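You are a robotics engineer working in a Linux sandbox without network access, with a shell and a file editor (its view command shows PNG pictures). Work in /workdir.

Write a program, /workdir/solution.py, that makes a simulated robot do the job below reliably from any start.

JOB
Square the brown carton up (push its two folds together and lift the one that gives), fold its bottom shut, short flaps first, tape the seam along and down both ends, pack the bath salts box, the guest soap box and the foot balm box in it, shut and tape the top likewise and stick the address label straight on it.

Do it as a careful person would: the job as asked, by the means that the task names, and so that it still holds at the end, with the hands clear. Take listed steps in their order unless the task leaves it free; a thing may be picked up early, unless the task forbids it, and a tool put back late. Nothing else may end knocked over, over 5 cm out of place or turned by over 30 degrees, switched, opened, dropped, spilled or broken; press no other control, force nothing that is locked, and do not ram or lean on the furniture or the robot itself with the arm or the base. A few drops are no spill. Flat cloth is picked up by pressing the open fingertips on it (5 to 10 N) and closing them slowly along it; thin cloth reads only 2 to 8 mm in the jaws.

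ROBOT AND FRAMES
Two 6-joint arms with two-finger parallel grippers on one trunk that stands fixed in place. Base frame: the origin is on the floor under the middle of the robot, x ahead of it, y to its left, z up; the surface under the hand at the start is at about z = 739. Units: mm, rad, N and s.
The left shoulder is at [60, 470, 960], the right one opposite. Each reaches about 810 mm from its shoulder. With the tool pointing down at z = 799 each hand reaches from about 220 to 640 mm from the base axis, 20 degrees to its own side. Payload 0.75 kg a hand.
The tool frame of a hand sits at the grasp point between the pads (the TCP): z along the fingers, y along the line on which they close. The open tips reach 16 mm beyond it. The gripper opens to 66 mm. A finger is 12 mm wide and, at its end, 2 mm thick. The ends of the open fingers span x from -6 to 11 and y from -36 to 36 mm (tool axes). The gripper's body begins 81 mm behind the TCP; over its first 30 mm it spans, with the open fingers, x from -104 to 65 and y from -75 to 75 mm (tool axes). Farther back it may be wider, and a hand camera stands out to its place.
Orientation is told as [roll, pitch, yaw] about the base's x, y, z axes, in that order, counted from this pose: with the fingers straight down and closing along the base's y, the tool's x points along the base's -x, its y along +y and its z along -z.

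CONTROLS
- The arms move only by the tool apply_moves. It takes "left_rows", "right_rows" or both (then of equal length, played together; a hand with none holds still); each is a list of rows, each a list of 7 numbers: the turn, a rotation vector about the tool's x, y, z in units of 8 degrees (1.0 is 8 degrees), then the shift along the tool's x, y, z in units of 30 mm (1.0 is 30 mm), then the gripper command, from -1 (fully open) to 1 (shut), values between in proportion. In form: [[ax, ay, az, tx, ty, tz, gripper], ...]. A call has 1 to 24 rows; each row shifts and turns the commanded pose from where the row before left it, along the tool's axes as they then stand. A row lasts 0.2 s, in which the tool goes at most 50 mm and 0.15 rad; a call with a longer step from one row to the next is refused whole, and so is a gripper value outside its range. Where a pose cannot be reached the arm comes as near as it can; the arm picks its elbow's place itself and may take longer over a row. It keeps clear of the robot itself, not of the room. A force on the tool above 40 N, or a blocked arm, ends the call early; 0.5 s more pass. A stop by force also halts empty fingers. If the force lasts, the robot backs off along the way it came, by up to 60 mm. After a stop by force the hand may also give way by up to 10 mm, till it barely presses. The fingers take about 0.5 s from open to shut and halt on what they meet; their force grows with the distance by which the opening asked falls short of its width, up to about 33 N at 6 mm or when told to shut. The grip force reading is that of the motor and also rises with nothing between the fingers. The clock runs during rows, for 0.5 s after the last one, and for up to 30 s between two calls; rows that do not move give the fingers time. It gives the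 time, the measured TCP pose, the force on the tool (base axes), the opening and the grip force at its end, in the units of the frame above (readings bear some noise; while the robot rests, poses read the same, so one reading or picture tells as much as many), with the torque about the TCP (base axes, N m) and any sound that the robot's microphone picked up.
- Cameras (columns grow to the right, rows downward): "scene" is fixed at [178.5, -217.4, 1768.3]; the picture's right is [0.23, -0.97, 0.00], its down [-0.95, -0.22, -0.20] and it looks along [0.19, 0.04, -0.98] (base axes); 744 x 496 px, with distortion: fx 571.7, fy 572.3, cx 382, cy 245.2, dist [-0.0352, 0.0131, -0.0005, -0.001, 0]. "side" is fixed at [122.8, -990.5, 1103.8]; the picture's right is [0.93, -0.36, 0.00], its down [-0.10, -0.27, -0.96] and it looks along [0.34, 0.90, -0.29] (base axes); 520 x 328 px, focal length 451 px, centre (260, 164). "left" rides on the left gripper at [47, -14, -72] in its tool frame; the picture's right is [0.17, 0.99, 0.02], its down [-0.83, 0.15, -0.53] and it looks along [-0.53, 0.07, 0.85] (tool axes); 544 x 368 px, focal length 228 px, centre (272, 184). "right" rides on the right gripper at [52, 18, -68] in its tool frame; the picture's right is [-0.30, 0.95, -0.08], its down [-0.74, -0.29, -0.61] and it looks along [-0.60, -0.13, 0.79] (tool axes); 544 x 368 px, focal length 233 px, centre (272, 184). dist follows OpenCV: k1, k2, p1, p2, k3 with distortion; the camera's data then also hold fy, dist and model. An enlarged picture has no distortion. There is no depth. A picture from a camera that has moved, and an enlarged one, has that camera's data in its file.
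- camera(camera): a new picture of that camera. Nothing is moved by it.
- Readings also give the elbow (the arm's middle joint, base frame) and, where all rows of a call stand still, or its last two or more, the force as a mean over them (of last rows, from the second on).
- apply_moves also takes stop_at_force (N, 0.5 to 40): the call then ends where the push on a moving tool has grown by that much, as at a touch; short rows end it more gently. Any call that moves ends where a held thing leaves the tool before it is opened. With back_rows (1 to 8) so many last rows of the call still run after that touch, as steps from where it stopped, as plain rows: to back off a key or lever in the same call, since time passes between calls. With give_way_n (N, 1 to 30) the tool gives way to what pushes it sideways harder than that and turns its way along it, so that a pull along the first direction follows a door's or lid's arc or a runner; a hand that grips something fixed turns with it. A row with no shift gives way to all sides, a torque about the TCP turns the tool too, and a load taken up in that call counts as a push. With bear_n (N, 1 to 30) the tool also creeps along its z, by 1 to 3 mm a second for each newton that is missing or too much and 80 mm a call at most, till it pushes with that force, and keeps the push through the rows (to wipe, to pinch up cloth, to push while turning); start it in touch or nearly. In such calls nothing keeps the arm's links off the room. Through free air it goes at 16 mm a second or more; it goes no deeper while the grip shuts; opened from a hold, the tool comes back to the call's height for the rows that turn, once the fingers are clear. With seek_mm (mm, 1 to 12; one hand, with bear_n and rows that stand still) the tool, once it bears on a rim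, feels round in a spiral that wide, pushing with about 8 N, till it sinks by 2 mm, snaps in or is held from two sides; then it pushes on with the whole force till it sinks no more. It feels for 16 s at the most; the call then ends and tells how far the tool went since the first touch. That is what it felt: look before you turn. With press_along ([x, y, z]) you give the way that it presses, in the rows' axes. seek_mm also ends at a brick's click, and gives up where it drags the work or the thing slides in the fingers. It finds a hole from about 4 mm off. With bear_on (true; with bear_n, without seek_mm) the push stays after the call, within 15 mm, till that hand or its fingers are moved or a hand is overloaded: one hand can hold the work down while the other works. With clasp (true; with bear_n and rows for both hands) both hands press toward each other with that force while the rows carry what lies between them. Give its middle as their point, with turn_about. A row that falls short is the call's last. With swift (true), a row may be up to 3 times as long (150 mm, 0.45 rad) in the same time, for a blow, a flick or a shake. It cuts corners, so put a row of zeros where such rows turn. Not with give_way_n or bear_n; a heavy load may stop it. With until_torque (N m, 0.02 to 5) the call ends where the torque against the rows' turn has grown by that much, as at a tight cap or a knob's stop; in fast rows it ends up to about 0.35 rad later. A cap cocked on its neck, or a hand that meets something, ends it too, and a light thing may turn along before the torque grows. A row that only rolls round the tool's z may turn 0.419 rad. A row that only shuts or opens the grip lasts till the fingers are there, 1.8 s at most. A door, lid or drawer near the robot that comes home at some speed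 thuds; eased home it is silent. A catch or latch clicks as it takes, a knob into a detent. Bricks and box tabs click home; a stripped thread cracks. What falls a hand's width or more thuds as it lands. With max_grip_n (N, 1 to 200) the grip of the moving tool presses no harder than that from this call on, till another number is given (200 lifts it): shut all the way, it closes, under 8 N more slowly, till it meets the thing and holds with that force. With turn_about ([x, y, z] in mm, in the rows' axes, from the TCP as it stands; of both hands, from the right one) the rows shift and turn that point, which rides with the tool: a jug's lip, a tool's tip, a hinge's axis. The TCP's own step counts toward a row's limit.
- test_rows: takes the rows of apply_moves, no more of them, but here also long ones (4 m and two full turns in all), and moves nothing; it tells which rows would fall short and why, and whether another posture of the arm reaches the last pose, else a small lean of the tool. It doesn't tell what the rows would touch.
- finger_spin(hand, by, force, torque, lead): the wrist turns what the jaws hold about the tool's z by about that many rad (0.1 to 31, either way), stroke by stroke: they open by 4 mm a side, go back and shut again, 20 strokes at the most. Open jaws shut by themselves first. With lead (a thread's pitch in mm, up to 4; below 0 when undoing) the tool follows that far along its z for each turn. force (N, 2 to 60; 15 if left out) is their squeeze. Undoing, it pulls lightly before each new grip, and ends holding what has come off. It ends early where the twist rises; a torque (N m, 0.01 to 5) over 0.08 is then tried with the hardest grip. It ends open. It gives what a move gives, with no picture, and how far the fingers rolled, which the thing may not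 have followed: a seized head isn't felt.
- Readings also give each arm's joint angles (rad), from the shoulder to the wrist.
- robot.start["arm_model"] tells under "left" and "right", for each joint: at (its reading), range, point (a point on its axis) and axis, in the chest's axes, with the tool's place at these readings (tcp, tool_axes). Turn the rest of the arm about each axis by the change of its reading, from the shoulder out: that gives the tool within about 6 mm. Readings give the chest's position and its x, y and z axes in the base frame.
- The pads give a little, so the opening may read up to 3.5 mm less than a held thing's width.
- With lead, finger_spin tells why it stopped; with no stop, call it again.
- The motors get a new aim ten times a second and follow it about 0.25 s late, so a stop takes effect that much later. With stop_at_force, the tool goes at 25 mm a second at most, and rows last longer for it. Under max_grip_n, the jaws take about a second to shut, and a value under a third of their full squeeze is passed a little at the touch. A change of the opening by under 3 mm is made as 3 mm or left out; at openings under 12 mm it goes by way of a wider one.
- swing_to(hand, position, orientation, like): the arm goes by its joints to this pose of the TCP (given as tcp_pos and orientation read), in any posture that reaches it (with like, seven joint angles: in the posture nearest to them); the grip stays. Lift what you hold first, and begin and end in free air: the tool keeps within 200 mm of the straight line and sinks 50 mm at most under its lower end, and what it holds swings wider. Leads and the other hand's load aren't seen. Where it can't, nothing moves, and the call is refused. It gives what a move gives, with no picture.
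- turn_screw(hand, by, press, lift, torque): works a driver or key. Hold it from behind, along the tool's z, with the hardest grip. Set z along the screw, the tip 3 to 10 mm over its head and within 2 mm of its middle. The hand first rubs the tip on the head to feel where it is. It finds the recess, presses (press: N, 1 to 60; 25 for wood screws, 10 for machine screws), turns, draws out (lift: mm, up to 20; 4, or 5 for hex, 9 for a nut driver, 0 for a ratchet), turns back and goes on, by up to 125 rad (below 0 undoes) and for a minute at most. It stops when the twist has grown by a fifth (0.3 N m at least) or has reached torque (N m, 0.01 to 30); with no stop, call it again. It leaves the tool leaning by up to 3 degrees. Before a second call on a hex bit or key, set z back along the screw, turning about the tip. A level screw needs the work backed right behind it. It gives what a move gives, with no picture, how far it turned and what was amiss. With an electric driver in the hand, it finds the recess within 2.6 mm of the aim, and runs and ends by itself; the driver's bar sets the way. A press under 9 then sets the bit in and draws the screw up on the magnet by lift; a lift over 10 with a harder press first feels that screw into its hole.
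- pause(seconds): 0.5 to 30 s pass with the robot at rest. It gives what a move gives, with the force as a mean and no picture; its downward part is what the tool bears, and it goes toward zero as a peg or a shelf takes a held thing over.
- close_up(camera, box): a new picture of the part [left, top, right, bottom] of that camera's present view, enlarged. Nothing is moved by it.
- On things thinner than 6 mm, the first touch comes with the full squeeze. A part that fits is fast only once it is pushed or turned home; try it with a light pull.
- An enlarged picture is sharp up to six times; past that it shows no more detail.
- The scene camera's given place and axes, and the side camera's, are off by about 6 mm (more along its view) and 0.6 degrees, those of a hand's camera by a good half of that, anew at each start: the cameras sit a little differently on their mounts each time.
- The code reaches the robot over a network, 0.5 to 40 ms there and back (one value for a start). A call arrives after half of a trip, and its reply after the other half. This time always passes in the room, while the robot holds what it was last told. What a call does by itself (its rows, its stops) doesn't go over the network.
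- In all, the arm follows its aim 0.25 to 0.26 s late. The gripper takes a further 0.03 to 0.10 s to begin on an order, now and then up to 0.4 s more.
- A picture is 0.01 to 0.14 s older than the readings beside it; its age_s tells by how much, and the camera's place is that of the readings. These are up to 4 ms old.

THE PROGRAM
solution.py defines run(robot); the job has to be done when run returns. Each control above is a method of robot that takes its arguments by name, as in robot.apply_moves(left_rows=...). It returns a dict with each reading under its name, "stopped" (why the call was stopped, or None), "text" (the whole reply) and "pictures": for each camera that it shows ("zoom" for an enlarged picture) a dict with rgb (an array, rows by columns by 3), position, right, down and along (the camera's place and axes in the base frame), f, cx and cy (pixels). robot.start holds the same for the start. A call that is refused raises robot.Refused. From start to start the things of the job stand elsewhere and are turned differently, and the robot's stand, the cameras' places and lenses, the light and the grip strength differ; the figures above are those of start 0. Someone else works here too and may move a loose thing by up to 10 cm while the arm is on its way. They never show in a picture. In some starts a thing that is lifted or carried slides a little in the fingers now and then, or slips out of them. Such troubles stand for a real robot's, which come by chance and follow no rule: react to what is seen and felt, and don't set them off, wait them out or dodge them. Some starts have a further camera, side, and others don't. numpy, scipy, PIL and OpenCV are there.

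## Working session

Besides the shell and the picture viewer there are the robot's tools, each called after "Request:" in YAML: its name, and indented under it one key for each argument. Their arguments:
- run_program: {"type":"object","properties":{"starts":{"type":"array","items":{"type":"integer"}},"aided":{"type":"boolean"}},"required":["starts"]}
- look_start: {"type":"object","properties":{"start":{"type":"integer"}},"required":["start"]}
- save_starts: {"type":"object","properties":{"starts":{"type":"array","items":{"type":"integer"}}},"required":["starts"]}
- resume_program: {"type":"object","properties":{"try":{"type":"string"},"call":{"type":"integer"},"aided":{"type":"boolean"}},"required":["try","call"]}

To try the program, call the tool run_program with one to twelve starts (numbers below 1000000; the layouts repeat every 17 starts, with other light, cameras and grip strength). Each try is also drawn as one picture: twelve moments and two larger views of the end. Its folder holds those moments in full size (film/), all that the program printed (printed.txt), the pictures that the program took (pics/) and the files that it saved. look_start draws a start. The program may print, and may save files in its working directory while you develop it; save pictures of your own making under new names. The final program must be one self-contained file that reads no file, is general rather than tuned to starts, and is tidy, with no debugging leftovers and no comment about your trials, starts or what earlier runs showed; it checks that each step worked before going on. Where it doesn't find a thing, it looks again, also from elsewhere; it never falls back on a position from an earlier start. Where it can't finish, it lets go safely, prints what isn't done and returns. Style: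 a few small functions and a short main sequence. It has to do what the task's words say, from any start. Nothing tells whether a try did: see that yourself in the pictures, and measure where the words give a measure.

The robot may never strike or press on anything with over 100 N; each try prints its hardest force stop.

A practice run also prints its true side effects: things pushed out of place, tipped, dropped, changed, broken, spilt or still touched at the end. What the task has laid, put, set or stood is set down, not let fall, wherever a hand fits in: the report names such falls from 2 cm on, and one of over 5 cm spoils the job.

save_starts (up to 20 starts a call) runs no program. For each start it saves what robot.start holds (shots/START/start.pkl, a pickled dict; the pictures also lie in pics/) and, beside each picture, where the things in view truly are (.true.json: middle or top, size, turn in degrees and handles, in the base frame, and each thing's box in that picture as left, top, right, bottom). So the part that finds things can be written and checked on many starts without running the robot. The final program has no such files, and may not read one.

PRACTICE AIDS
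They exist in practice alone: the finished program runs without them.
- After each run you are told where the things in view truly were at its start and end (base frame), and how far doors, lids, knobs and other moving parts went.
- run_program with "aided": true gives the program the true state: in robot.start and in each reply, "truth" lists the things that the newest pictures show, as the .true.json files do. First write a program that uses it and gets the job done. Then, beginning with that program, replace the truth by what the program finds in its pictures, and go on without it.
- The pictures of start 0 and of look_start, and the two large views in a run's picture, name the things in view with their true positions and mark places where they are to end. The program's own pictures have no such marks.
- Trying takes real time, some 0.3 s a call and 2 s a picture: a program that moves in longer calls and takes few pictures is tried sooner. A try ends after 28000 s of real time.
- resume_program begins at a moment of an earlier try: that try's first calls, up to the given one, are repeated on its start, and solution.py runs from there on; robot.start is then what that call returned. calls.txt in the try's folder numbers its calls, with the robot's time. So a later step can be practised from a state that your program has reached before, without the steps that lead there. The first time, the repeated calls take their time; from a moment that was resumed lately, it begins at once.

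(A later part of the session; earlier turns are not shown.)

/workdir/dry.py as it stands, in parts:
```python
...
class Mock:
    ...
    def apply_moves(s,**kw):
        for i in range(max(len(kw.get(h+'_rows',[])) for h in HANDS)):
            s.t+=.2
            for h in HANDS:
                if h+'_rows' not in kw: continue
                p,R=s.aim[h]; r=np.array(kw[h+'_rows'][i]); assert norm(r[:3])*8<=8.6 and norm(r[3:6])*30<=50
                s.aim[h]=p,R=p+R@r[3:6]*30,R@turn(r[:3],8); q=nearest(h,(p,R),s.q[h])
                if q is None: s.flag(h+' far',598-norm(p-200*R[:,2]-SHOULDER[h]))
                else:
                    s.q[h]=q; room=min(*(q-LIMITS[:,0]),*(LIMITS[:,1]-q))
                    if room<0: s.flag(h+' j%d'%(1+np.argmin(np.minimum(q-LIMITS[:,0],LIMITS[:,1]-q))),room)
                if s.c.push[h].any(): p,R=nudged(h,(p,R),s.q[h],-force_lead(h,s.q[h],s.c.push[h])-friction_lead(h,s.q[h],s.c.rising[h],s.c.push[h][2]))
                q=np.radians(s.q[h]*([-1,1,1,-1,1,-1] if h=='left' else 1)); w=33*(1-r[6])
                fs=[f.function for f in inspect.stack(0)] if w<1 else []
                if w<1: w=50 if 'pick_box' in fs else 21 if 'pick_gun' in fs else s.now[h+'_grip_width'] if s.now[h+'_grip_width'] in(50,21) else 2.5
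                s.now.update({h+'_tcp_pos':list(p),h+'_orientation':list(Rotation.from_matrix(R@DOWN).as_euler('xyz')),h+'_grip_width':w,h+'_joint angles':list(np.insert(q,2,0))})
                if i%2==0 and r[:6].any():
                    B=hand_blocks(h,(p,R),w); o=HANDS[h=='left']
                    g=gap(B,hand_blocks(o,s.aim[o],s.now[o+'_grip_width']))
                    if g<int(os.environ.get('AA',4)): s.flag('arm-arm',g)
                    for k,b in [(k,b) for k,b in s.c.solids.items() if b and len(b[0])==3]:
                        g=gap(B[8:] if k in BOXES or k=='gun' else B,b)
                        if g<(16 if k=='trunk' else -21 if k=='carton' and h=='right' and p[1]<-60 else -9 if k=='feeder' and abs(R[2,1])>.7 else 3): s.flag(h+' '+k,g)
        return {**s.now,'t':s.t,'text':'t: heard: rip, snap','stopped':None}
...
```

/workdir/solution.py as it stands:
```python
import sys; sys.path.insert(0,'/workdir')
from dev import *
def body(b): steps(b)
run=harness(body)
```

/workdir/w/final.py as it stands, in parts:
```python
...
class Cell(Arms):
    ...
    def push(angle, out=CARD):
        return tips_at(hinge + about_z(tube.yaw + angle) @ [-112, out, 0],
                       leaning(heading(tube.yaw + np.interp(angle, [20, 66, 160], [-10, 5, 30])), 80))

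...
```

```bash
cd /workdir && export OMP_NUM_THREADS=1 && ALL=1 python3 dry.py 0 2>&1 | grep -E "landed|down|below" | head; sed -n 1,84p src/b_arms.py
```

```text
[10] below left guest soap 0 [0. 0. 0.] 
[11] down [ 2.7 -4.2  5.5]
[88] down  |
[246] below left bath salts 0 [0. 0. 0.] 
[247] down [ 0.5 -1.8  2.3]
[282] below left guest soap 0 [0. 0. 0.] 
[283] down [ 1.  -1.4  1.7]
[300] below right guest soap 0 [0. 0. 0.] 
[301] landed [1.7 5.5 8.5]
[311] below right guest soap 1 [0. 0. 0.] 


# ---------------------------------------------------------------- moving

DOWN = np.diag([-1.0, 1, -1])
STIFFNESS = np.array([43, 265, 227, 60, 37, 10.4])
SENSE = {"left": np.array([-1, 1, 1, -1, 1, -1]), "right": np.ones(6)}


class Arms:
    """Moves the two hands and keeps the books on what they were last told."""

    def __init__(self, robot):
        self.robot, self.now, self.sounds = robot, robot.start, []
        self.grip, self.push = {h: -1.0 for h in HANDS}, {h: 0 * Z for h in HANDS}
        self.offsets = {h: np.zeros(6) for h in HANDS}
        self.aim, self.sent, self.rising, self.unsure = {}, {}, {}, set()
        self.take_stock(*HANDS)

    def call(self, control, **arguments):
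        reply = getattr(self.robot, control)(**arguments)
        if "left_tcp_pos" in reply:
            self.now = reply
        self.sounds += re.findall(r"rip|snap|thud", " ".join(re.findall(r"heard.*", reply["text"])))
        return reply

    def take_stock(self, *hands):
        for hand in hands:
            self.aim[hand], self.rising[hand] = self.pose(hand), 0
            self.sent[hand] = self.reading(hand) if self.push[hand][2] < 0 else self.as_read(hand, [self.aim[hand]])[0]
        self.unsure.update(hands)

    def reading(self, hand):
        R = Rotation.from_euler("xyz", self.now[hand + "_orientation"]).as_matrix()
        return np.array(self.now[hand + "_tcp_pos"]), R @ DOWN

    def joints(self, hand):
        q = np.degrees(self.now[hand + "_joint angles"])[[0, 1, 3, 4, 5, 6]]
        return q * SENSE[hand] + self.offsets[hand]

    def pose(self, hand):
        return nudged(hand, self.reading(hand), self.joints(hand) - self.offsets[hand], self.offsets[hand])

    def tips(self, hand):
        return tips_of(self.pose(hand))

    def width(self, hand):
        return self.now[hand + "_grip_width"]

    def as_read(self, hand, way):
        """What the arm has to be told in order to go truly through these poses."""
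        joints, told = [self.joints(hand)], []
        for pose in [self.aim[hand]] + way:
            joints.append(joints[-1] if (q := nearest(hand, pose, joints[-1])) is None else q)
        for pose, before, q in zip(way, joints[1:], joints[2:]):
            self.rising[hand] = np.clip(self.rising[hand] + (before - q) / 0.15, 0, 1)
            lead = friction_lead(hand, q, self.rising[hand], self.push[hand][2]) + force_lead(hand, q, self.push[hand])
            told.append(nudged(hand, pose, q, lead - self.offsets[hand]))
        return told

    def play(self, ways, **options):
        """Send lists of poses, a row for each. Tells whether all of them were run."""
        count = max(map(len, ways.values()))
        told = {h: [self.sent[h]] + self.as_read(h, w + w[-1:] * (count - len(w))) for h, w in ways.items()}
        parts = [max(row_count(w[i], w[i + 1], 49, 8.5) for w in told.values()) for i in range(count)]
        told = {h: w[:1] + [between(a, b, (k + 1) / n) for a, b, n in zip(w, w[1:], parts) for k in range(n)]
                for h, w in told.items()}
        for i in range(0, sum(parts), 24):
            rows = {h + "_rows": [np.r_[rotvec(a[1].T @ b[1]) / 8, a[1].T @ (b[0] - a[0]) / 30, self.grip[h]].tolist()
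                                  for a, b in zip(w[i:i + 24], w[i + 1:])] for h, w in told.items()}
            reply = self.call("apply_moves", **rows, **options)
            short = re.search(r"(left|right) hand out of reach.*?row (\d+)", reply["text"])
            self.sent.update({h: w[i + int(short[2]) if short else min(i + 24, sum(parts))] for h, w in told.items()})
            if reply["stopped"] or short:
                self.aim.update({h: self.pose(h) for h in ways})
                self.take_stock(*(HANDS if reply["stopped"] else [short[1]]))
                if (lost := re.search(r"(left|right) hand.{0,20} left the tool", reply["text"])) and self.grip[lost[1]] == 1:
                    raise Mishap("a thing slipped out of the fingers")
                return False
        self.aim.update({h: w[-1] for h, w in ways.items()})
        if "bear_n" in options:
            self.take_stock(*ways)
        return True
```

```bash
cd /workdir && export OMP_NUM_THREADS=1 && python3 - <<'E'
s=open('dry.py').read()
s=s.replace("if s.c.push[h].any(): p,R=nudged","if s.c.push[h].any() or any(f.function=='lift_box' for f in inspect.stack(0)): p,R=nudged")
open('dry.py','w').write(s)
E
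time timeout 550 python3 dry.py 2>&1 | tail -30
```

```text
0: t=934 calls=551 left trunk 11 lift_box:35<pick_box:58; left feeder -3 steady_carton:253<tape_seam:300; right trunk -5 roll:215<tape_down_and_cut:268; left feeder -3 lift_left_hand:233<withdraw_gun:277 
1: t=900 calls=529 right trunk -5 roll:215<tape_down_and_cut:268 
2: t=927 calls=559 right trunk -7 roll:215<tape_down_and_cut:268 
3: t=859 calls=513 left trunk 13 lift_box:33<pick_box:58; left trunk 11 lift_box:35<pick_box:58; right trunk -4 roll:215<tape_down_and_cut:268 
4: t=895 calls=536 right trunk -6 roll:215<tape_down_and_cut:268 
5: t=863 calls=527 right trunk -10 roll:215<tape_down_and_cut:268 
6: t=933 calls=551 right trunk -9 roll:215<tape_down_and_cut:268 
7: t=909 calls=533 left trunk 9 lift_box:33<pick_box:58; left trunk -1 lift_box:35<pick_box:58; left trunk 16 turn_long_flap:161<fold_long_flap:174; right trunk -6 roll:215<tape_down_and_cut:268 
8: t=874 calls=516 right trunk -5 roll:215<tape_down_and_cut:268 
9: t=879 calls=530 right trunk -4 roll:215<tape_down_and_cut:268 
10: t=871 calls=526 left trunk 15 turn_long_flap:161<fold_long_flap:174; right trunk -7 roll:215<tape_down_and_cut:268; left feeder 3 lift_left_hand:233<withdraw_gun:277 
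11: t=960 calls=559 left trunk 13 turn_long_flap:161<fold_long_flap:174; right trunk -1 roll:215<tape_down_and_cut:268 
12: t=858 calls=517 left trunk 15 turn_long_flap:161<fold_long_flap:174; right trunk -7 roll:215<tape_down_and_cut:268 
13: t=870 calls=523 right trunk -7 roll:215<tape_down_and_cut:268 
14: t=942 calls=558 left trunk 16 turn_long_flap:161<fold_long_flap:174; left feeder -13 steady_carton:253<tape_seam:300; right trunk -6 roll:215<tape_down_and_cut:268; left feeder -13 lift_left_hand:233<withdraw_gun:277 
15: t=883 calls=524 left far -0 lift_box:35<pick_box:58; left trunk 11 turn_long_flap:161<fold_long_flap:174; right trunk 0 roll:215<tape_down_and_cut:268 
16: t=861 calls=509 right trunk -4 roll:215<tape_down_and_cut:268 
real	2m56.524s
user	5m35.362s
sys	0m2.140s
```

Request:
run_program:
  starts: [128,129,130,131,132,133,134,135,136,137,138,139]
  aided: true

```text
start 128: the program ran to its end; ended at 1423 s after 738 calls; force stops 0; side effects: none; picture: runs/138_start128/film.png
truly, at the start (base frame, mm): brown carton middle [496.0, -114.0, 742.0], turned -115.0 degrees; bath salts box middle [481.0, 155.0, 759.0], turned 175.0 degrees; brown carton inside top [455.0, -96.0, 819.0], turned -115.0 degrees; guest soap box middle [498.0, 246.0, 754.0], turned 164.0 degrees; foot balm box middle [373.0, 59.0, 757.0], turned 59.0 degrees; address label middle [652.0, 77.0, 815.0], turned -110.0 degrees; brown carton back bottom flap middle [352.0, -214.0, 751.0], turned to 0.0 degrees (shut 90.0, open 0.0); brown carton front bottom flap middle [415.0, -77.0, 742.0], turned to 0.0 degrees (shut 90.0, open 0.0); brown carton left bottom flap middle [433.0, -47.0, 748.0], turned to 0.0 degrees (shut 90.0, open 0.0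); brown carton right bottom flap middle [341.0, -247.0, 744.0], turned to -0.0 degrees (shut 90.0, open 0.0); brown carton back wall middle [433.0, -250.0, 751.0], turned to 178.0 degrees (shut 90.0, open 0.0); brown carton left wall middle [510.0, -82.0, 748.0], turned to 2.0 degrees (shut 90.0, open 0.0); brown carton back top flap middle [514.0, -287.0, 751.0], turned to 0.0 degrees (shut 90.0, open 0.0); brown carton front top flap middle [576.0, -151.0, 742.0], turned to 0.0 degrees (shut 90.0, open 0.0); brown carton left top flap middle [587.0, -118.0, 748.0], turned to 0.0 degrees (shut 90.0, open 0.0)
truly, at the end (base frame, mm): brown carton middle [469.0, -115.0, 792.0], turned -57.0 degrees; bath salts box middle [415.0, -155.0, 796.0], turned 34.0 degrees; brown carton inside top [405.0, -157.0, 748.0], turned -57.0 degrees; guest soap box middle [414.0, -122.0, 760.0], turned 34.0 degrees; foot balm box middle [444.0, -165.0, 763.0], turned 34.0 degrees; address label middle [425.0, -144.0, 845.0], turned -147.0 degrees; red tape gun middle [403.0, -445.0, 769.0], turned -48.0 degrees
truly, parts that move: brown carton back bottom flap turns from 90 (shut) to 0 (open) degrees: 0 at the start, -4 to 90.3 on the way, 90 at the end; brown carton front bottom flap turns from 90 (shut) to 0 (open) degrees: 0 at the start, -1 to 90.3 on the way, 90 at the end; brown carton left bottom flap turns from 90 (shut) to 0 (open) degrees: 0 at the start, -5.7 to 148 on the way, 89.7 at the end; brown carton right bottom flap turns from 90 (shut) to 0 (open) degrees: -0 at the start, -0.6 to 148.7 on the way, 89.7 at the end; brown carton back wall turns from 90 (shut) to 0 (open) degrees: 178 at the start, 45 to 178 on the way, 91.1 at the end; brown carton left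 wall turns from 90 (shut) to 0 (open) degrees: 2 at the start, 2 to 135 on the way, 88.9 at the end; brown carton back top flap turns from 90 (shut) to 0 (open) degrees: 0 at the start, 0 to 90.3 on the way, 90.2 at the end; brown carton front top flap turns from 90 (shut) to 0 (open) degrees: 0 at the start, -1.6 to 90.3 on the way, 90.3 at the end

start 129: the program ran to its end; ended at 130 s after 69 calls; force stops 0; side effects: none; picture: runs/138_start129/film.png
truly, at the start (base frame, mm): brown carton middle [427.0, -240.0, 732.0], turned -96.0 degrees; bath salts box middle [400.0, -50.0, 750.0], turned -159.0 degrees; brown carton inside top [382.0, -235.0, 809.0], turned -96.0 degrees; guest soap box middle [377.0, 179.0, 745.0], turned -82.0 degrees; foot balm box middle [347.0, 63.0, 748.0], turned 11.0 degrees; address label middle [553.0, -10.0, 806.0], turned -91.0 degrees; brown carton back top flap middle [498.0, -399.0, 741.0], turned to 0.0 degrees (shut 90.0, open 0.0); brown carton back wall middle [410.0, -389.0, 741.0], turned to 178.0 degrees (shut 90.0, open 0.0); brown carton front top flap middle [515.0, -250.0, 732.0], turned to 0.0 degrees (shut 90.0, open 0.0); brown carton left top flap middle [515.0, -215.0, 739.0], turned to 0.0 degrees (shut 90.0, open 0.0); brown carton left wall middle [430.0, -205.0, 739.0], turned to 2.0 degrees (shut 90.0, open 0.0); brown carton back bottom flap middle [322.0, -379.0, 741.0], turned to 0.0 degrees (shut 90.0, open 0.0); brown carton right bottom flap middle [322.0, -415.0, 735.0], turned to -0.0 degrees (shut 90.0, open 0.0); brown carton front bottom flap middle [338.0, -230.0, 732.0], turned to 0.0 degrees (shut 90.0, open 0.0); brown carton left bottom flap middle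 [346.0, -196.0, 739.0], turned to 0.0 degrees (shut 90.0, open 0.0); carton leaflet middle [788.0, -347.0, 863.0], turned -91.0 degrees
truly, at the end (base frame, mm): brown carton middle [427.0, -240.0, 732.0], turned -96.0 degrees; bath salts box middle [444.0, -76.0, 750.0], turned -158.0 degrees; brown carton inside top [382.0, -235.0, 809.0], turned -96.0 degrees; guest soap box middle [377.0, 179.0, 745.0], turned -82.0 degrees; foot balm box middle [382.0, 279.0, 748.0], turned 0.0 degrees; address label middle [553.0, -10.0, 806.0], turned -91.0 degrees; red tape gun middle [428.0, -641.0, 759.0], turned -37.0 degrees; brown carton right bottom flap middle [322.0, -415.0, 735.0], turned to -0.0 degrees (shut 90.0, open 0.0)
truly, parts that move: brown carton back top flap turns from 90 (shut) to 0 (open) degrees: 0 at the start, 0 to 0 on the way, 0 at the end; brown carton back wall turns from 90 (shut) to 0 (open) degrees: 178 at the start, 178 to 178 on the way, 178 at the end; brown carton front top flap turns from 90 (shut) to 0 (open) degrees: 0 at the start, 0 to 0 on the way, 0 at the end; brown carton left top flap turns from 90 (shut) to 0 (open) degrees: 0 at the start, 0 to 0 on the way, 0 at the end; brown carton left wall turns from 90 (shut) to 0 (open) degrees: 2 at the start, 2 to 2 on the way, 2 at the end; brown carton back bottom flap turns from 90 (shut) to 0 (open) degrees: 0 at the start, 0 to 0 on the way, 0 at the end; brown carton right bottom flap turns from 90 (shut) to 0 (open) degrees: -0 at the start, -0 to -0 on the way, -0 at the end; brown carton front bottom flap turns from 90 (shut) to 0 (open) degrees: 0 at the start, 0 to 0 on the way, 0 at the end

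start 130: the program ran to its end; ended at 1451 s after 687 calls; force stops 0; side effects: none; picture: runs/138_start130/film.png
truly, at the start (base frame, mm): brown carton middle [336.0, -249.0, 732.0], turned -101.0 degrees; bath salts box middle [402.0, -29.0, 750.0], turned 160.0 degrees; brown carton inside top [293.0, -241.0, 809.0], turned -101.0 degrees; guest soap box middle [421.0, 235.0, 745.0], turned -19.0 degrees; foot balm box middle [350.0, 124.0, 748.0], turned -23.0 degrees; address label middle [570.0, -74.0, 806.0], turned -67.0 degrees; brown carton left wall middle [343.0, -215.0, 739.0], turned to 2.0 degrees (shut 90.0, open 0.0); brown carton left top flap middle [427.0, -232.0, 739.0], turned to 0.0 degrees (shut 90.0, open 0.0); brown carton front top flap middle [424.0, -267.0, 732.0], turned to 0.0 degrees (shut 90.0, open 0.0); brown carton back wall middle [307.0, -396.0, 741.0], turned to 178.0 degrees (shut 90.0, open 0.0); brown carton left bottom flap middle [260.0, -198.0, 739.0], turned to 0.0 degrees (shut 90.0, open 0.0); brown carton front bottom flap middle [249.0, -232.0, 732.0], turned to 0.0 degrees (shut 90.0, open 0.0); brown carton back top flap middle [394.0, -414.0, 741.0], turned to 0.0 degrees (shut 90.0, open 0.0); brown carton back bottom flap middle [220.0, -379.0, 741.0], turned to 0.0 degrees (shut 90.0, open 0.0); label feeder middle [594.0, -64.0, 768.0], turned -67.0 degrees; red tape gun middle [354.0, -632.0, 759.0], turned 3.0 degrees
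truly, at the end (base frame, mm): brown carton middle [403.0, -173.0, 783.0], turned -59.0 degrees; bath salts box middle [343.0, -211.0, 789.0], turned -147.0 degrees; brown carton inside top [337.0, -212.0, 738.0], turned -59.0 degrees; guest soap box middle [349.0, -178.0, 751.0], turned -148.0 degrees; foot balm box middle [375.0, -228.0, 755.0], turned -147.0 degrees; address label middle [359.0, -198.0, 835.0], turned -149.0 degrees; red tape gun middle [350.0, -634.0, 759.0], turned 3.0 degrees
truly, parts that move: brown carton left wall turns from 90 (shut) to 0 (open) degrees: 2 at the start, 2 to 135 on the way, 88.3 at the end; brown carton left top flap turns from 90 (shut) to 0 (open) degrees: 0 at the start, -0.1 to 148.5 on the way, 90 at the end; brown carton front top flap turns from 90 (shut) to 0 (open) degrees: 0 at the start, 0 to 90.3 on the way, 90.3 at the end; brown carton back wall turns from 90 (shut) to 0 (open) degrees: 178 at the start, 45 to 178 on the way, 91.7 at the end; brown carton left bottom flap turns from 90 (shut) to 0 (open) degrees: 0 at the start, 0 to 148.8 on the way, 89.7 at the end; brown carton front bottom flap turns from 90 (shut) to 0 (open) degrees: 0 at the start, -0.2 to 90.3 on the way, 90 at the end; brown carton back top flap turns from 90 (shut) to 0 (open) degrees: 0 at the start, -0.3 to 90.3 on the way, 90.2 at the end; brown carton back bottom flap turns from 90 (shut) to 0 (open) degrees: 0 at the start, -4.2 to 90.3 on the way, 90 at the end

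start 131: the program ran to its end; ended at 1698 s after 782 calls; force stops 0; side effects: none; picture: runs/138_start131/film.png
truly, at the start (base frame, mm): brown carton middle [442.0, -58.0, 732.0], turned -80.0 degrees; bath salts box middle [410.0, 303.0, 750.0], turned -78.0 degrees; brown carton inside top [398.0, -66.0, 809.0], turned -80.0 degrees; guest soap box middle [420.0, 168.0, 745.0], turned 175.0 degrees; foot balm box middle [647.0, 329.0, 748.0], turned 118.0 degrees; address label middle [581.0, 201.0, 806.0], turned -95.0 degrees; brown carton left bottom flap middle [352.0, -39.0, 739.0], turned to 0.0 degrees (shut 90.0, open 0.0); brown carton front bottom flap middle [355.0, -74.0, 732.0], turned to 0.0 degrees (shut 90.0, open 0.0); brown carton left wall middle [436.0, -24.0, 739.0], turned to 2.0 degrees (shut 90.0, open 0.0); brown carton back bottom flap middle [381.0, -222.0, 741.0], turned to 0.0 degrees (shut 90.0, open 0.0); brown carton left top flap middle [520.0, -9.0, 739.0], turned to 0.0 degrees (shut 90.0, open 0.0); brown carton back wall middle [469.0, -206.0, 741.0], turned to 178.0 degrees (shut 90.0, open 0.0); brown carton front top flap middle [530.0, -43.0, 732.0], turned to 0.0 degrees (shut 90.0, open 0.0); brown carton right bottom flap middle [391.0, -256.0, 735.0], turned to -0.0 degrees (shut 90.0, open 0.0); brown carton right wall middle [475.0, -241.0, 735.0], turned to 2.0 degrees (shut 90.0, open 0.0); brown carton back top flap middle [556.0, -190.0, 741.0], turned to 0.0 degrees (shut 90.0, open 0.0)
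truly, at the end (base frame, mm): brown carton middle [467.0, -97.0, 783.0], turned -51.0 degrees; bath salts box middle [418.0, -143.0, 787.0], turned -140.0 degrees; brown carton inside top [407.0, -145.0, 738.0], turned -51.0 degrees; guest soap box middle [414.0, -110.0, 751.0], turned 40.0 degrees; address label middle [429.0, -132.0, 835.0], turned -141.0 degrees
truly, parts that move: brown carton left bottom flap turns from 90 (shut) to 0 (open) degrees: 0 at the start, -0.1 to 147.5 on the way, 89.7 at the end; brown carton front bottom flap turns from 90 (shut) to 0 (open) degrees: 0 at the start, -0.1 to 90.3 on the way, 90 at the end; brown carton left wall turns from 90 (shut) to 0 (open) degrees: 2 at the start, 2 to 135 on the way, 88.4 at the end; brown carton back bottom flap turns from 90 (shut) to 0 (open) degrees: 0 at the start, -3.3 to 90.3 on the way, 90 at the end; brown carton left top flap turns from 90 (shut) to 0 (open) degrees: 0 at the start, 0 to 148.7 on the way, 90 at the end; brown carton back wall turns from 90 (shut) to 0 (open) degrees: 178 at the start, 45 to 178 on the way, 91.6 at the end; brown carton front top flap turns from 90 (shut) to 0 (open) degrees: 0 at the start, -0.5 to 90.3 on the way, 90.3 at the end; brown carton right bottom flap turns from 90 (shut) to 0 (open) degrees: -0 at the start, -0.3 to 148.5 on the way, 89.7 at the end

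start 132: the program ran to its end; ended at 1291 s after 628 calls; force stops 0; side effects: none; picture: runs/138_start132/film.png
truly, at the start (base frame, mm): brown carton middle [388.0, -121.0, 735.0], turned -95.0 degrees; bath salts box middle [596.0, 294.0, 753.0], turned -7.0 degrees; brown carton inside top [344.0, -117.0, 812.0], turned -95.0 degrees; guest soap box middle [368.0, 133.0, 748.0], turned 150.0 degrees; foot balm box middle [485.0, 114.0, 751.0], turned 17.0 degrees; address label middle [632.0, 103.0, 808.0], turned -123.0 degrees; brown carton back wall middle [374.0, -270.0, 744.0], turned to 178.0 degrees (shut 90.0, open 0.0); brown carton left wall middle [391.0, -86.0, 742.0], turned to 2.0 degrees (shut 90.0, open 0.0); brown carton front bottom flap middle [300.0, -113.0, 735.0], turned to 0.0 degrees (shut 90.0, open 0.0); brown carton back bottom flap middle [285.0, -262.0, 744.0], turned to 0.0 degrees (shut 90.0, open 0.0); brown carton left bottom flap middle [307.0, -78.0, 742.0], turned to 0.0 degrees (shut 90.0, open 0.0); brown carton front top flap middle [476.0, -130.0, 735.0], turned to 0.0 degrees (shut 90.0, open 0.0); brown carton back top flap middle [462.0, -279.0, 744.0], turned to 0.0 degrees (shut 90.0, open 0.0); brown carton left top flap middle [476.0, -94.0, 742.0], turned to 0.0 degrees (shut 90.0, open 0.0); label feeder middle [654.0, 89.0, 771.0], turned -123.0 degrees; red tape gun middle [508.0, -493.0, 762.0], turned -38.0 degrees
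truly, at the end (base frame, mm): brown carton middle [467.0, -105.0, 786.0], turned -50.0 degrees; bath salts box middle [417.0, -156.0, 792.0], turned -138.0 degrees; brown carton inside top [408.0, -155.0, 741.0], turned -50.0 degrees; guest soap box middle [411.0, -119.0, 754.0], turned 41.0 degrees; foot balm box middle [448.0, -162.0, 757.0], turned 42.0 degrees; address label middle [426.0, -142.0, 838.0], turned -140.0 degrees; red tape gun middle [502.0, -490.0, 762.0], turned -38.0 degrees
truly, parts that move: brown carton back wall turns from 90 (shut) to 0 (open) degrees: 178 at the start, 45 to 178 on the way, 92 at the end; brown carton left wall turns from 90 (shut) to 0 (open) degrees: 2 at the start, 2 to 135 on the way, 88 at the end; brown carton front bottom flap turns from 90 (shut) to 0 (open) degrees: 0 at the start, -0.2 to 90.3 on the way, 90 at the end; brown carton back bottom flap turns from 90 (shut) to 0 (open) degrees: 0 at the start, -4.5 to 90.3 on the way, 90 at the end; brown carton left bottom flap turns from 90 (shut) to 0 (open) degrees: 0 at the start, -0.4 to 151 on the way, 89.7 at the end; brown carton front top flap turns from 90 (shut) to 0 (open) degrees: 0 at the start, 0 to 90.4 on the way, 90.3 at the end; brown carton back top flap turns from 90 (shut) to 0 (open) degrees: 0 at the start, -0.2 to 90.3 on the way, 90.2 at the end; brown carton left top flap turns from 90 (shut) to 0 (open) degrees: 0 at the start, -0.2 to 151.2 on the way, 90.7 at the end

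start 133: the program ran to its end; ended at 1405 s after 692 calls; force stops 0; side effects: none; picture: runs/138_start133/film.png
truly, at the start (base frame, mm): brown carton middle [497.0, -252.0, 733.0], turned -115.0 degrees; bath salts box middle [341.0, 128.0, 750.0], turned 56.0 degrees; brown carton inside top [457.0, -233.0, 810.0], turned -115.0 degrees; guest soap box middle [366.0, 12.0, 745.0], turned -128.0 degrees; foot balm box middle [322.0, -102.0, 748.0], turned 116.0 degrees; address label middle [527.0, 10.0, 806.0], turned -55.0 degrees; brown carton back wall middle [434.0, -387.0, 742.0], turned to 178.0 degrees (shut 90.0, open 0.0); brown carton back bottom flap middle [354.0, -350.0, 742.0], turned to 0.0 degrees (shut 90.0, open 0.0); brown carton right wall middle [419.0, -419.0, 736.0], turned to 2.0 degrees (shut 90.0, open 0.0); brown carton back top flap middle [515.0, -425.0, 742.0], turned to 0.0 degrees (shut 90.0, open 0.0); brown carton right bottom flap middle [342.0, -383.0, 736.0], turned to -0.0 degrees (shut 90.0, open 0.0); brown carton right top flap middle [496.0, -455.0, 736.0], turned to -0.0 degrees (shut 90.0, open 0.0); brown carton left wall middle [512.0, -220.0, 739.0], turned to 2.0 degrees (shut 90.0, open 0.0); brown carton front bottom flap middle [417.0, -214.0, 733.0], turned to 0.0 degrees (shut 90.0, open 0.0); brown carton front top flap middle [578.0, -289.0, 733.0], turned to 0.0 degrees (shut 90.0, open 0.0); brown carton left bottom flap middle [435.0, -184.0, 739.0], turned to 0.0 degrees (shut 90.0, open 0.0)
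truly, at the end (base frame, mm): brown carton middle [412.0, -143.0, 784.0], turned -56.0 degrees; bath salts box middle [359.0, -184.0, 787.0], turned 36.0 degrees; brown carton inside top [349.0, -187.0, 739.0], turned -56.0 degrees; guest soap box middle [354.0, -151.0, 752.0], turned 36.0 degrees; foot balm box middle [385.0, -196.0, 754.0], turned 36.0 degrees; address label middle [369.0, -175.0, 836.0], turned -146.0 degrees; red tape gun middle [520.0, -662.0, 760.0], turned -16.0 degrees
truly, parts that move: brown carton back wall turns from 90 (shut) to 0 (open) degrees: 178 at the start, 45 to 178 on the way, 91.9 at the end; brown carton back bottom flap turns from 90 (shut) to 0 (open) degrees: 0 at the start, -3.6 to 90.4 on the way, 90 at the end; brown carton right wall turns from 90 (shut) to 0 (open) degrees: 2 at the start, 2 to 135 on the way, 88.1 at the end; brown carton back top flap turns from 90 (shut) to 0 (open) degrees: 0 at the start, 0 to 90.4 on the way, 90.3 at the end; brown carton right bottom flap turns from 90 (shut) to 0 (open) degrees: -0 at the start, -0.4 to 152.6 on the way, 89.7 at the end; brown carton right top flap turns from 90 (shut) to 0 (open) degrees: -0 at the start, -0 to 152.4 on the way, 91.1 at the end; brown carton left wall turns from 90 (shut) to 0 (open) degrees: 2 at the start, 2 to 135 on the way, 88.1 at the end; brown carton front bottom flap turns from 90 (shut) to 0 (open) degrees: 0 at the start, -0.1 to 90.4 on the way, 90 at the end

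start 134: the program ran to its end; ended at 1603 s after 788 calls; force stops 0; side effects: none; picture: runs/138_start134/film.png
truly, at the start (base frame, mm): brown carton middle [371.0, -198.0, 732.0], turned -101.0 degrees; bath salts box middle [398.0, 194.0, 751.0], turned 121.0 degrees; brown carton inside top [327.0, -190.0, 809.0], turned -101.0 degrees; guest soap box middle [505.0, 144.0, 746.0], turned -143.0 degrees; foot balm box middle [484.0, -17.0, 749.0], turned -38.0 degrees; address label middle [618.0, 88.0, 806.0], turned -108.0 degrees; brown carton left wall middle [377.0, -164.0, 739.0], turned to 2.0 degrees (shut 90.0, open 0.0); brown carton left bottom flap middle [294.0, -148.0, 739.0], turned to 0.0 degrees (shut 90.0, open 0.0); brown carton left top flap middle [461.0, -180.0, 739.0], turned to 0.0 degrees (shut 90.0, open 0.0); brown carton front bottom flap middle [283.0, -181.0, 732.0], turned to 0.0 degrees (shut 90.0, open 0.0); brown carton front top flap middle [458.0, -215.0, 732.0], turned to 0.0 degrees (shut 90.0, open 0.0); brown carton back wall middle [342.0, -345.0, 741.0], turned to 178.0 degrees (shut 90.0, open 0.0); brown carton back bottom flap middle [255.0, -329.0, 741.0], turned to 0.0 degrees (shut 90.0, open 0.0); brown carton back top flap middle [429.0, -362.0, 741.0], turned to 0.0 degrees (shut 90.0, open 0.0); carton leaflet middle [750.0, -274.0, 863.0], turned -111.0 degrees
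truly, at the end (base frame, mm): brown carton middle [458.0, -110.0, 783.0], turned -56.0 degrees; bath salts box middle [398.0, -148.0, 790.0], turned 35.0 degrees; brown carton inside top [394.0, -152.0, 738.0], turned -56.0 degrees; guest soap box middle [404.0, -115.0, 752.0], turned -145.0 degrees; foot balm box middle [432.0, -156.0, 754.0], turned -145.0 degrees; address label middle [415.0, -134.0, 835.0], turned -146.0 degrees; red tape gun middle [382.0, -597.0, 759.0], turned 32.0 degrees
truly, parts that move: brown carton left wall turns from 90 (shut) to 0 (open) degrees: 2 at the start, 2 to 135 on the way, 88.8 at the end; brown carton left bottom flap turns from 90 (shut) to 0 (open) degrees: 0 at the start, -0.4 to 150.1 on the way, 89.7 at the end; brown carton left top flap turns from 90 (shut) to 0 (open) degrees: 0 at the start, -1.7 to 149.8 on the way, 90.4 at the end; brown carton front bottom flap turns from 90 (shut) to 0 (open) degrees: 0 at the start, -0.1 to 90.3 on the way, 90 at the end; brown carton front top flap turns from 90 (shut) to 0 (open) degrees: 0 at the start, -0.3 to 90.4 on the way, 90.4 at the end; brown carton back wall turns from 90 (shut) to 0 (open) degrees: 178 at the start, 45 to 178 on the way, 91.2 at the end; brown carton back bottom flap turns from 90 (shut) to 0 (open) degrees: 0 at the start, -2.9 to 90.3 on the way, 90 at the end; brown carton back top flap turns from 90 (shut) to 0 (open) degrees: 0 at the start, 0 to 90.4 on the way, 90.3 at the end

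start 135: the program ran to its end; ended at 794 s after 407 calls; force stops 2, the hardest at 44 N; side effects: none; picture: runs/138_start135/film.png
truly, at the start (base frame, mm): brown carton middle [389.0, -88.0, 742.0], turned -74.0 degrees; bath salts box middle [418.0, 127.0, 759.0], turned 110.0 degrees; brown carton inside top [346.0, -100.0, 818.0], turned -74.0 degrees; guest soap box middle [495.0, 306.0, 754.0], turned 29.0 degrees; foot balm box middle [359.0, 322.0, 757.0], turned 111.0 degrees; address label middle [586.0, 53.0, 815.0], turned -78.0 degrees; brown carton left wall middle [380.0, -54.0, 748.0], turned to 2.0 degrees (shut 90.0, open 0.0); brown carton left bottom flap middle [298.0, -77.0, 748.0], turned to 0.0 degrees (shut 90.0, open 0.0); brown carton front bottom flap middle [304.0, -112.0, 742.0], turned to 0.0 degrees (shut 90.0, open 0.0); brown carton left top flap middle [462.0, -31.0, 748.0], turned to 0.0 degrees (shut 90.0, open 0.0); brown carton front top flap middle [475.0, -64.0, 742.0], turned to 0.0 degrees (shut 90.0, open 0.0); brown carton back wall middle [429.0, -232.0, 751.0], turned to 178.0 degrees (shut 90.0, open 0.0); brown carton back bottom flap middle [344.0, -256.0, 751.0], turned to 0.0 degrees (shut 90.0, open 0.0); brown carton back top flap middle [515.0, -208.0, 751.0], turned to 0.0 degrees (shut 90.0, open 0.0); brown carton right wall middle [439.0, -266.0, 744.0], turned to 2.0 degrees (shut 90.0, open 0.0); brown carton right bottom flap middle [357.0, -289.0, 744.0], turned to -0.0 degrees (shut 90.0, open 0.0)
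truly, at the end (base frame, mm): brown carton middle [465.0, -113.0, 792.0], turned -51.0 degrees; bath salts box middle [369.0, 77.0, 759.0], turned 110.0 degrees; brown carton inside top [405.0, -161.0, 748.0], turned -51.0 degrees; guest soap box middle [415.0, -116.0, 761.0], turned 37.0 degrees; foot balm box middle [317.0, 31.0, 775.0], turned -130.0 degrees; address label middle [586.0, 53.0, 815.0], turned -78.0 degrees; red tape gun middle [461.0, -571.0, 769.0], turned -38.0 degrees
truly, parts that move: brown carton left wall turns from 90 (shut) to 0 (open) degrees: 2 at the start, 2 to 135 on the way, 88.7 at the end; brown carton left bottom flap turns from 90 (shut) to 0 (open) degrees: 0 at the start, 0 to 148.6 on the way, 90 at the end; brown carton front bottom flap turns from 90 (shut) to 0 (open) degrees: 0 at the start, -0.1 to 90.3 on the way, 90.2 at the end; brown carton left top flap turns from 90 (shut) to 0 (open) degrees: 0 at the start, 0 to 0.4 on the way, 0.1 at the end; brown carton front top flap turns from 90 (shut) to 0 (open) degrees: 0 at the start, -0.1 to 2.9 on the way, 0.7 at the end; brown carton back wall turns from 90 (shut) to 0 (open) degrees: 178 at the start, 45 to 178 on the way, 91.3 at the end; brown carton back bottom flap turns from 90 (shut) to 0 (open) degrees: 0 at the start, -4.3 to 90.3 on the way, 90.3 at the end; brown carton back top flap turns from 90 (shut) to 0 (open) degrees: 0 at the start, 0 to 5 on the way, 1.3 at the end

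start 136: the program ran to its end; ended at 1459 s after 700 calls; force stops 0; side effects: none; picture: runs/138_start136/film.png
truly, at the start (base frame, mm): brown carton middle [380.0, -240.0, 741.0], turned -55.0 degrees; bath salts box middle [356.0, 133.0, 757.0], turned 112.0 degrees; brown carton inside top [343.0, -265.0, 817.0], turned -55.0 degrees; guest soap box middle [286.0, -2.0, 753.0], turned -20.0 degrees; foot balm box middle [250.0, 121.0, 755.0], turned -87.0 degrees; address label middle [499.0, 56.0, 814.0], turned -52.0 degrees; brown carton back bottom flap middle [392.0, -414.0, 750.0], turned to 0.0 degrees (shut 90.0, open 0.0); brown carton right bottom flap middle [416.0, -440.0, 743.0], turned to -0.0 degrees (shut 90.0, open 0.0); brown carton back wall middle [465.0, -363.0, 750.0], turned to 178.0 degrees (shut 90.0, open 0.0); label feeder middle [519.0, 72.0, 776.0], turned -52.0 degrees; red tape gun middle [458.0, -566.0, 768.0], turned 3.0 degrees; brown carton front bottom flap middle [307.0, -290.0, 741.0], turned to 0.0 degrees (shut 90.0, open 0.0); brown carton back top flap middle [538.0, -312.0, 750.0], turned to 0.0 degrees (shut 90.0, open 0.0); brown carton left bottom flap middle [290.0, -259.0, 747.0], turned to 0.0 degrees (shut 90.0, open 0.0); brown carton left wall middle [360.0, -211.0, 747.0], turned to 2.0 degrees (shut 90.0, open 0.0); brown carton left top flap middle [430.0, -162.0, 747.0], turned to 0.0 degrees (shut 90.0, open 0.0)
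truly, at the end (base frame, mm): brown carton middle [472.0, -105.0, 791.0], turned -51.0 degrees; bath salts box middle [421.0, -153.0, 793.0], turned 40.0 degrees; brown carton inside top [412.0, -153.0, 747.0], turned -51.0 degrees; guest soap box middle [418.0, -117.0, 759.0], turned 38.0 degrees; foot balm box middle [449.0, -162.0, 762.0], turned 40.0 degrees; address label middle [428.0, -139.0, 844.0], turned -141.0 degrees; red tape gun middle [452.0, -568.0, 768.0], turned 3.0 degrees
truly, parts that move: brown carton back bottom flap turns from 90 (shut) to 0 (open) degrees: 0 at the start, -4.3 to 90.3 on the way, 90 at the end; brown carton right bottom flap turns from 90 (shut) to 0 (open) degrees: -0 at the start, -0.2 to 149.1 on the way, 89.7 at the end; brown carton back wall turns from 90 (shut) to 0 (open) degrees: 178 at the start, 45 to 178 on the way, 91.3 at the end; brown carton front bottom flap turns from 90 (shut) to 0 (open) degrees: 0 at the start, -0.1 to 90.3 on the way, 90 at the end; brown carton back top flap turns from 90 (shut) to 0 (open) degrees: 0 at the start, -0.6 to 90.3 on the way, 90.2 at the end; brown carton left bottom flap turns from 90 (shut) to 0 (open) degrees: 0 at the start, 0 to 149.1 on the way, 89.7 at the end; brown carton left wall turns from 90 (shut) to 0 (open) degrees: 2 at the start, 2 to 135 on the way, 88.7 at the end; brown carton left top flap turns from 90 (shut) to 0 (open) degrees: 0 at the start, -0.3 to 149.1 on the way, 90 at the end

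start 137: the program ran to its end; ended at 1389 s after 670 calls; force stops 0; side effects: none; picture: runs/138_start137/film.png
truly, at the start (base frame, mm): brown carton middle [407.0, -114.0, 734.0], turned -80.0 degrees; bath salts box middle [464.0, 259.0, 751.0], turned -79.0 degrees; brown carton inside top [363.0, -122.0, 811.0], turned -80.0 degrees; guest soap box middle [323.0, 57.0, 746.0], turned 39.0 degrees; foot balm box middle [342.0, 286.0, 749.0], turned -147.0 degrees; address label middle [554.0, 130.0, 807.0], turned -88.0 degrees; brown carton left bottom flap middle [318.0, -94.0, 740.0], turned to 0.0 degrees (shut 90.0, open 0.0); brown carton front bottom flap middle [320.0, -129.0, 734.0], turned to 0.0 degrees (shut 90.0, open 0.0); brown carton left wall middle [401.0, -79.0, 740.0], turned to 2.0 degrees (shut 90.0, open 0.0); brown carton back bottom flap middle [345.0, -277.0, 743.0], turned to 0.0 degrees (shut 90.0, open 0.0); brown carton left top flap middle [485.0, -65.0, 740.0], turned to 0.0 degrees (shut 90.0, open 0.0); brown carton back wall middle [433.0, -262.0, 743.0], turned to 178.0 degrees (shut 90.0, open 0.0); brown carton front top flap middle [495.0, -99.0, 734.0], turned to 0.0 degrees (shut 90.0, open 0.0); brown carton right bottom flap middle [355.0, -311.0, 737.0], turned to -0.0 degrees (shut 90.0, open 0.0); brown carton right wall middle [439.0, -297.0, 737.0], turned to 2.0 degrees (shut 90.0, open 0.0); brown carton back top flap middle [520.0, -247.0, 743.0], turned to 0.0 degrees (shut 90.0, open 0.0)
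truly, at the end (base frame, mm): brown carton middle [474.0, -117.0, 785.0], turned -52.0 degrees; bath salts box middle [426.0, -161.0, 788.0], turned -141.0 degrees; brown carton inside top [414.0, -165.0, 740.0], turned -52.0 degrees; guest soap box middle [421.0, -131.0, 752.0], turned 39.0 degrees; foot balm box middle [451.0, -175.0, 755.0], turned -141.0 degrees; address label middle [435.0, -150.0, 837.0], turned -142.0 degrees; red tape gun middle [470.0, -508.0, 761.0], turned 19.0 degrees
truly, parts that move: brown carton left bottom flap turns from 90 (shut) to 0 (open) degrees: 0 at the start, 0 to 149.4 on the way, 89.7 at the end; brown carton front bottom flap turns from 90 (shut) to 0 (open) degrees: 0 at the start, -0.1 to 90.3 on the way, 90 at the end; brown carton left wall turns from 90 (shut) to 0 (open) degrees: 2 at the start, 2 to 135 on the way, 89.2 at the end; brown carton back bottom flap turns from 90 (shut) to 0 (open) degrees: 0 at the start, -4.6 to 90.3 on the way, 90 at the end; brown carton left top flap turns from 90 (shut) to 0 (open) degrees: 0 at the start, -0.2 to 149.4 on the way, 90.3 at the end; brown carton back wall turns from 90 (shut) to 0 (open) degrees: 178 at the start, 45 to 178 on the way, 90.8 at the end; brown carton front top flap turns from 90 (shut) to 0 (open) degrees: 0 at the start, 0 to 90.4 on the way, 90.3 at the end; brown carton right bottom flap turns from 90 (shut) to 0 (open) degrees: -0 at the start, -0.5 to 149.6 on the way, 89.7 at the end

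start 138: the program ran to its end; ended at 2038 s after 945 calls; force stops 3, the hardest at 40 N; side effects: none; picture: runs/138_start138/film.png
truly, at the start (base frame, mm): brown carton middle [388.0, -163.0, 735.0], turned -116.0 degrees; bath salts box middle [393.0, 194.0, 754.0], turned -69.0 degrees; brown carton inside top [348.0, -144.0, 812.0], turned -116.0 degrees; guest soap box middle [313.0, 55.0, 749.0], turned -91.0 degrees; foot balm box middle [472.0, 31.0, 752.0], turned -77.0 degrees; address label middle [580.0, 77.0, 808.0], turned -99.0 degrees; brown carton left bottom flap middle [327.0, -94.0, 741.0], turned to 0.0 degrees (shut 90.0, open 0.0); brown carton front bottom flap middle [308.0, -124.0, 735.0], turned to 0.0 degrees (shut 90.0, open 0.0); brown carton left wall middle [403.0, -131.0, 741.0], turned to 2.0 degrees (shut 90.0, open 0.0); brown carton back bottom flap middle [243.0, -260.0, 744.0], turned to 0.0 degrees (shut 90.0, open 0.0); brown carton back wall middle [324.0, -298.0, 744.0], turned to 178.0 degrees (shut 90.0, open 0.0); brown carton right bottom flap middle [232.0, -293.0, 737.0], turned to -0.0 degrees (shut 90.0, open 0.0); brown carton left top flap middle [480.0, -168.0, 741.0], turned to 0.0 degrees (shut 90.0, open 0.0); brown carton front top flap middle [468.0, -201.0, 735.0], turned to 0.0 degrees (shut 90.0, open 0.0); brown carton back top flap middle [404.0, -336.0, 744.0], turned to 0.0 degrees (shut 90.0, open 0.0); label feeder middle [605.0, 73.0, 771.0], turned -99.0 degrees
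truly, at the end (base frame, mm): brown carton middle [461.0, -107.0, 785.0], turned -55.0 degrees; bath salts box middle [405.0, -149.0, 795.0], turned -144.0 degrees; brown carton inside top [398.0, -151.0, 741.0], turned -55.0 degrees; guest soap box middle [406.0, -114.0, 755.0], turned -145.0 degrees; foot balm box middle [433.0, -162.0, 758.0], turned 37.0 degrees; address label middle [418.0, -132.0, 838.0], turned -145.0 degrees; red tape gun middle [364.0, -536.0, 762.0], turned 30.0 degrees
truly, parts that move: brown carton left bottom flap turns from 90 (shut) to 0 (open) degrees: 0 at the start, -0.2 to 149.8 on the way, 89.7 at the end; brown carton front bottom flap turns from 90 (shut) to 0 (open) degrees: 0 at the start, -0.1 to 90.3 on the way, 90 at the end; brown carton left wall turns from 90 (shut) to 0 (open) degrees: 2 at the start, 2 to 135 on the way, 88.6 at the end; brown carton back bottom flap turns from 90 (shut) to 0 (open) degrees: 0 at the start, -4.4 to 90.3 on the way, 90 at the end; brown carton back wall turns from 90 (shut) to 0 (open) degrees: 178 at the start, 45 to 178 on the way, 91.4 at the end; brown carton right bottom flap turns from 90 (shut) to 0 (open) degrees: -0 at the start, -0 to 151 on the way, 89.7 at the end; brown carton left top flap turns from 90 (shut) to 0 (open) degrees: 0 at the start, -0.3 to 150.4 on the way, 90.1 at the end; brown carton front top flap turns from 90 (shut) to 0 (open) degrees: 0 at the start, -0.6 to 90.3 on the way, 90.3 at the end

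start 139: the program ran to its end; ended at 1748 s after 832 calls; force stops 0; side effects: none; picture: runs/138_start139/film.png
truly, at the start (base frame, mm): brown carton middle [444.0, -147.0, 742.0], turned -68.0 degrees; bath salts box middle [385.0, 63.0, 761.0], turned -149.0 degrees; brown carton inside top [402.0, -164.0, 819.0], turned -68.0 degrees; guest soap box middle [384.0, 227.0, 756.0], turned -3.0 degrees; foot balm box middle [259.0, 169.0, 759.0], turned -47.0 degrees; address label middle [525.0, 125.0, 815.0], turned -76.0 degrees; brown carton left bottom flap middle [352.0, -146.0, 749.0], turned to 0.0 degrees (shut 90.0, open 0.0); brown carton front bottom flap middle [361.0, -180.0, 742.0], turned to 0.0 degrees (shut 90.0, open 0.0); brown carton left wall middle [431.0, -115.0, 749.0], turned to 2.0 degrees (shut 90.0, open 0.0); label feeder middle [550.0, 131.0, 778.0], turned -76.0 degrees; brown carton back bottom flap middle [417.0, -319.0, 751.0], turned to 0.0 degrees (shut 90.0, open 0.0); brown carton left top flap middle [509.0, -83.0, 749.0], turned to 0.0 degrees (shut 90.0, open 0.0); brown carton front top flap middle [526.0, -114.0, 742.0], turned to 0.0 degrees (shut 90.0, open 0.0); brown carton back wall middle [499.0, -286.0, 751.0], turned to 178.0 degrees (shut 90.0, open 0.0); brown carton right bottom flap middle [433.0, -351.0, 745.0], turned to -0.0 degrees (shut 90.0, open 0.0); brown carton right wall middle [512.0, -319.0, 745.0], turned to 2.0 degrees (shut 90.0, open 0.0)
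truly, at the end (base frame, mm): brown carton middle [476.0, -98.0, 793.0], turned -49.0 degrees; bath salts box middle [425.0, -145.0, 803.0], turned -137.0 degrees; brown carton inside top [418.0, -149.0, 748.0], turned -49.0 degrees; guest soap box middle [423.0, -113.0, 762.0], turned -138.0 degrees; foot balm box middle [457.0, -152.0, 765.0], turned -137.0 degrees; address label middle [435.0, -138.0, 845.0], turned -139.0 degrees; red tape gun middle [574.0, -533.0, 769.0], turned -20.0 degrees
truly, parts that move: brown carton left bottom flap turns from 90 (shut) to 0 (open) degrees: 0 at the start, -0.5 to 154.1 on the way, 89.7 at the end; brown carton front bottom flap turns from 90 (shut) to 0 (open) degrees: 0 at the start, -0.1 to 90.4 on the way, 90 at the end; brown carton left wall turns from 90 (shut) to 0 (open) degrees: 2 at the start, 2 to 135 on the way, 88.1 at the end; brown carton back bottom flap turns from 90 (shut) to 0 (open) degrees: 0 at the start, -4 to 90.4 on the way, 90 at the end; brown carton left top flap turns from 90 (shut) to 0 (open) degrees: 0 at the start, -0.1 to 151.1 on the way, 90.4 at the end; brown carton front top flap turns from 90 (shut) to 0 (open) degrees: 0 at the start, -0.8 to 90.4 on the way, 90.3 at the end; brown carton back wall turns from 90 (shut) to 0 (open) degrees: 178 at the start, 45 to 178 on the way, 91.9 at the end; brown carton right bottom flap turns from 90 (shut) to 0 (open) degrees: -0 at the start, -0.2 to 149.5 on the way, 89.7 at the end
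```

```bash
cd /workdir; cat runs/138_start129/log.txt | cut -c1-200 | tail -40; echo ------; tail -45 runs/138_start135/log.txt | cut -c1-220
```

```text
[49] == done 0 survey 
[55] below left foot balm 0 [-1.2 -0.6 -0.4] [-1.3  1.5 -1.2]
[56] down [-0.1  1.2 -0.9]
[69] e "/workdir/src/f_boxes.py", line 108, in clear_boxes
    move_box(cell, name, spots, needed)
    ~~~~~~~~^^^^^^^^^^^^^^^^^^^^^^^^^^^
  File "/workdir/src/e_cell.py", line 135, in repeated
    return step(cell, *arguments)
  File "/workdir/src/f_boxes.py", line 94, in move_box
    place = pick_box(cell, "left", name, plan)[1][2]
            ~~~~~~~~^^^^^^^^^^^^^^^^^^^^^^^^^^
  File "/workdir/src/f_boxes.py", line 49, in pick_box
    grasp, unmoved = plan(box)[0], again and norm(box[0] - before[0][0]) < 2
                     ~~~~^^^^^
  File "/workdir/src/f_boxes.py", line 87, in plan
    grasp = best(grasps(box), lambda g: cell.margins("left", [shifted(g[0], 70 * Z), g[0], shifted(g[1], 110 * Z)], others), 7, f"grasp the {name} box")
  File "/workdir/src/e_cell.py", line 22, in best
    raise NoRoom(f"there is no room to {what}")
dev.NoRoom: there is no room to grasp the bath salts box

[69] END t 129.7 real 155.1
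------
[271] STOP ['heard: rip']
[272] STOP ['heard: rip, rip']
[274] STOP ['heard: snap']
[291] seen [ 409.6 -175.2  -47.9   88.9   90.    90.    90.    90. ] [93.] [ 404.5 -174.5  866. ]  |
[292] tape [-48. -46. -46. -48. -48. -47. -47. -47. -46. -46. -46. -46. -47. -47. -45. -47. -46. -46. -45. -45. -44.]
[294] tape [-35. -36. -37. -37. -38.]
[295] tape [-21. -21. -21. -22. -24.]
[297] shown [np.float64(1.0), np.float64(1.0), np.float64(1.0)]
[297] == done 2 seal 
[298] seen [ 409.6 -175.2  -47.9   88.9   90.    90.    90.    90. ] [93.] [ 404.5 -174.5  866. ]  |
[316] STOP ["left hand out of reach, approached as far as the arm can: row 8 (row 8: the arm can't take that pose from this posture; short by 30.0 mm and 0.07 rad)"]
[318] == done 3 turn_over [ 415. -165.  -50.]
[319] seen [ 411.7 -161.6  -51.    91.     0.     0.     0.     0. ] [94.4] [ 407.  -161.5  792. ]  | [ 466. -113.  792.  -52.   90.]
[326] below left guest soap 0 [-0.9 -1.2 -0.5] [3.6 0.3 1.8]
[327] down [-0.4  0.5 -0.7]
[332] STOP ['stopped in row 1 (left hand): the force on the tool passed its limit at 44 N (the readings are from after the stop); the commanded pose is now the measured one']
[345] below right guest soap 0 None [ 11.9   4.5 -17.9]
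[352] below right guest soap 1 [12.5  2.  -0.5] [  4.7   0.7 -16.4]
[353] down [-0.8 -1.9 -0.6]
[365] seen [ 410.8 -162.6  -50.8   91.3    0.     0.     0.     0. ] [95.2] [ 406.  -162.5  792. ]  |
[368] seen [ 410.7 -162.6  -50.8   91.1    0.     0.     0.     0. ] [94.7] [ 406.  -162.5  792. ]  |
[375] below left foot balm 0 [ 0.7 -1.  -0.6] [ 5.5 -0.8  1.6]
[376] down [ 1.5  0.3 -0.7]
[383] STOP ['stopped in row 1 (left hand): the force on the tool passed its limit at 43 N (the readings are from after the stop); the commanded pose is now the measured one']
[407] orkplace.yaw] if i in(1,3) else '')
                                           ~~~~~~~~^^^
  File "/workdir/src/k_pack.py", line 100, in pack
    pack_box(cell, name)
    ~~~~~~~~^^^^^^^^^^^^
  File "/workdir/src/e_cell.py", line 135, in repeated
    return step(cell, *arguments)
  File "/workdir/src/k_pack.py", line 79, in pack_box
    hand_over(cell, name)
    ~~~~~~~~~^^^^^^^^^^^^
  File "/workdir/src/k_pack.py", line 65, in hand_over
    cell.see_box(name)
    ~~~~~~~~~~~~^^^^^^
  File "/workdir/src/e_cell.py", line 69, in see_box
    self.solids[name] = [self.seek(name + " box", lambda v: find_box(v, name, self.table), near, radius)]
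                         ~~~~~~~~~^^^^^^^^^^^^^^^^^^^^^^^^^^^^^^^^^^^^^^^^^^^^^^^^^^^^^^^^^^^^^^^^^^^^^^
  File "/workdir/src/e_cell.py", line 64, in seek
    raise Unseen(f"the {what} is not to be seen")
dev.Unseen: the foot balm box is not to be seen

[407] END t 794.3 real 1093.3
```

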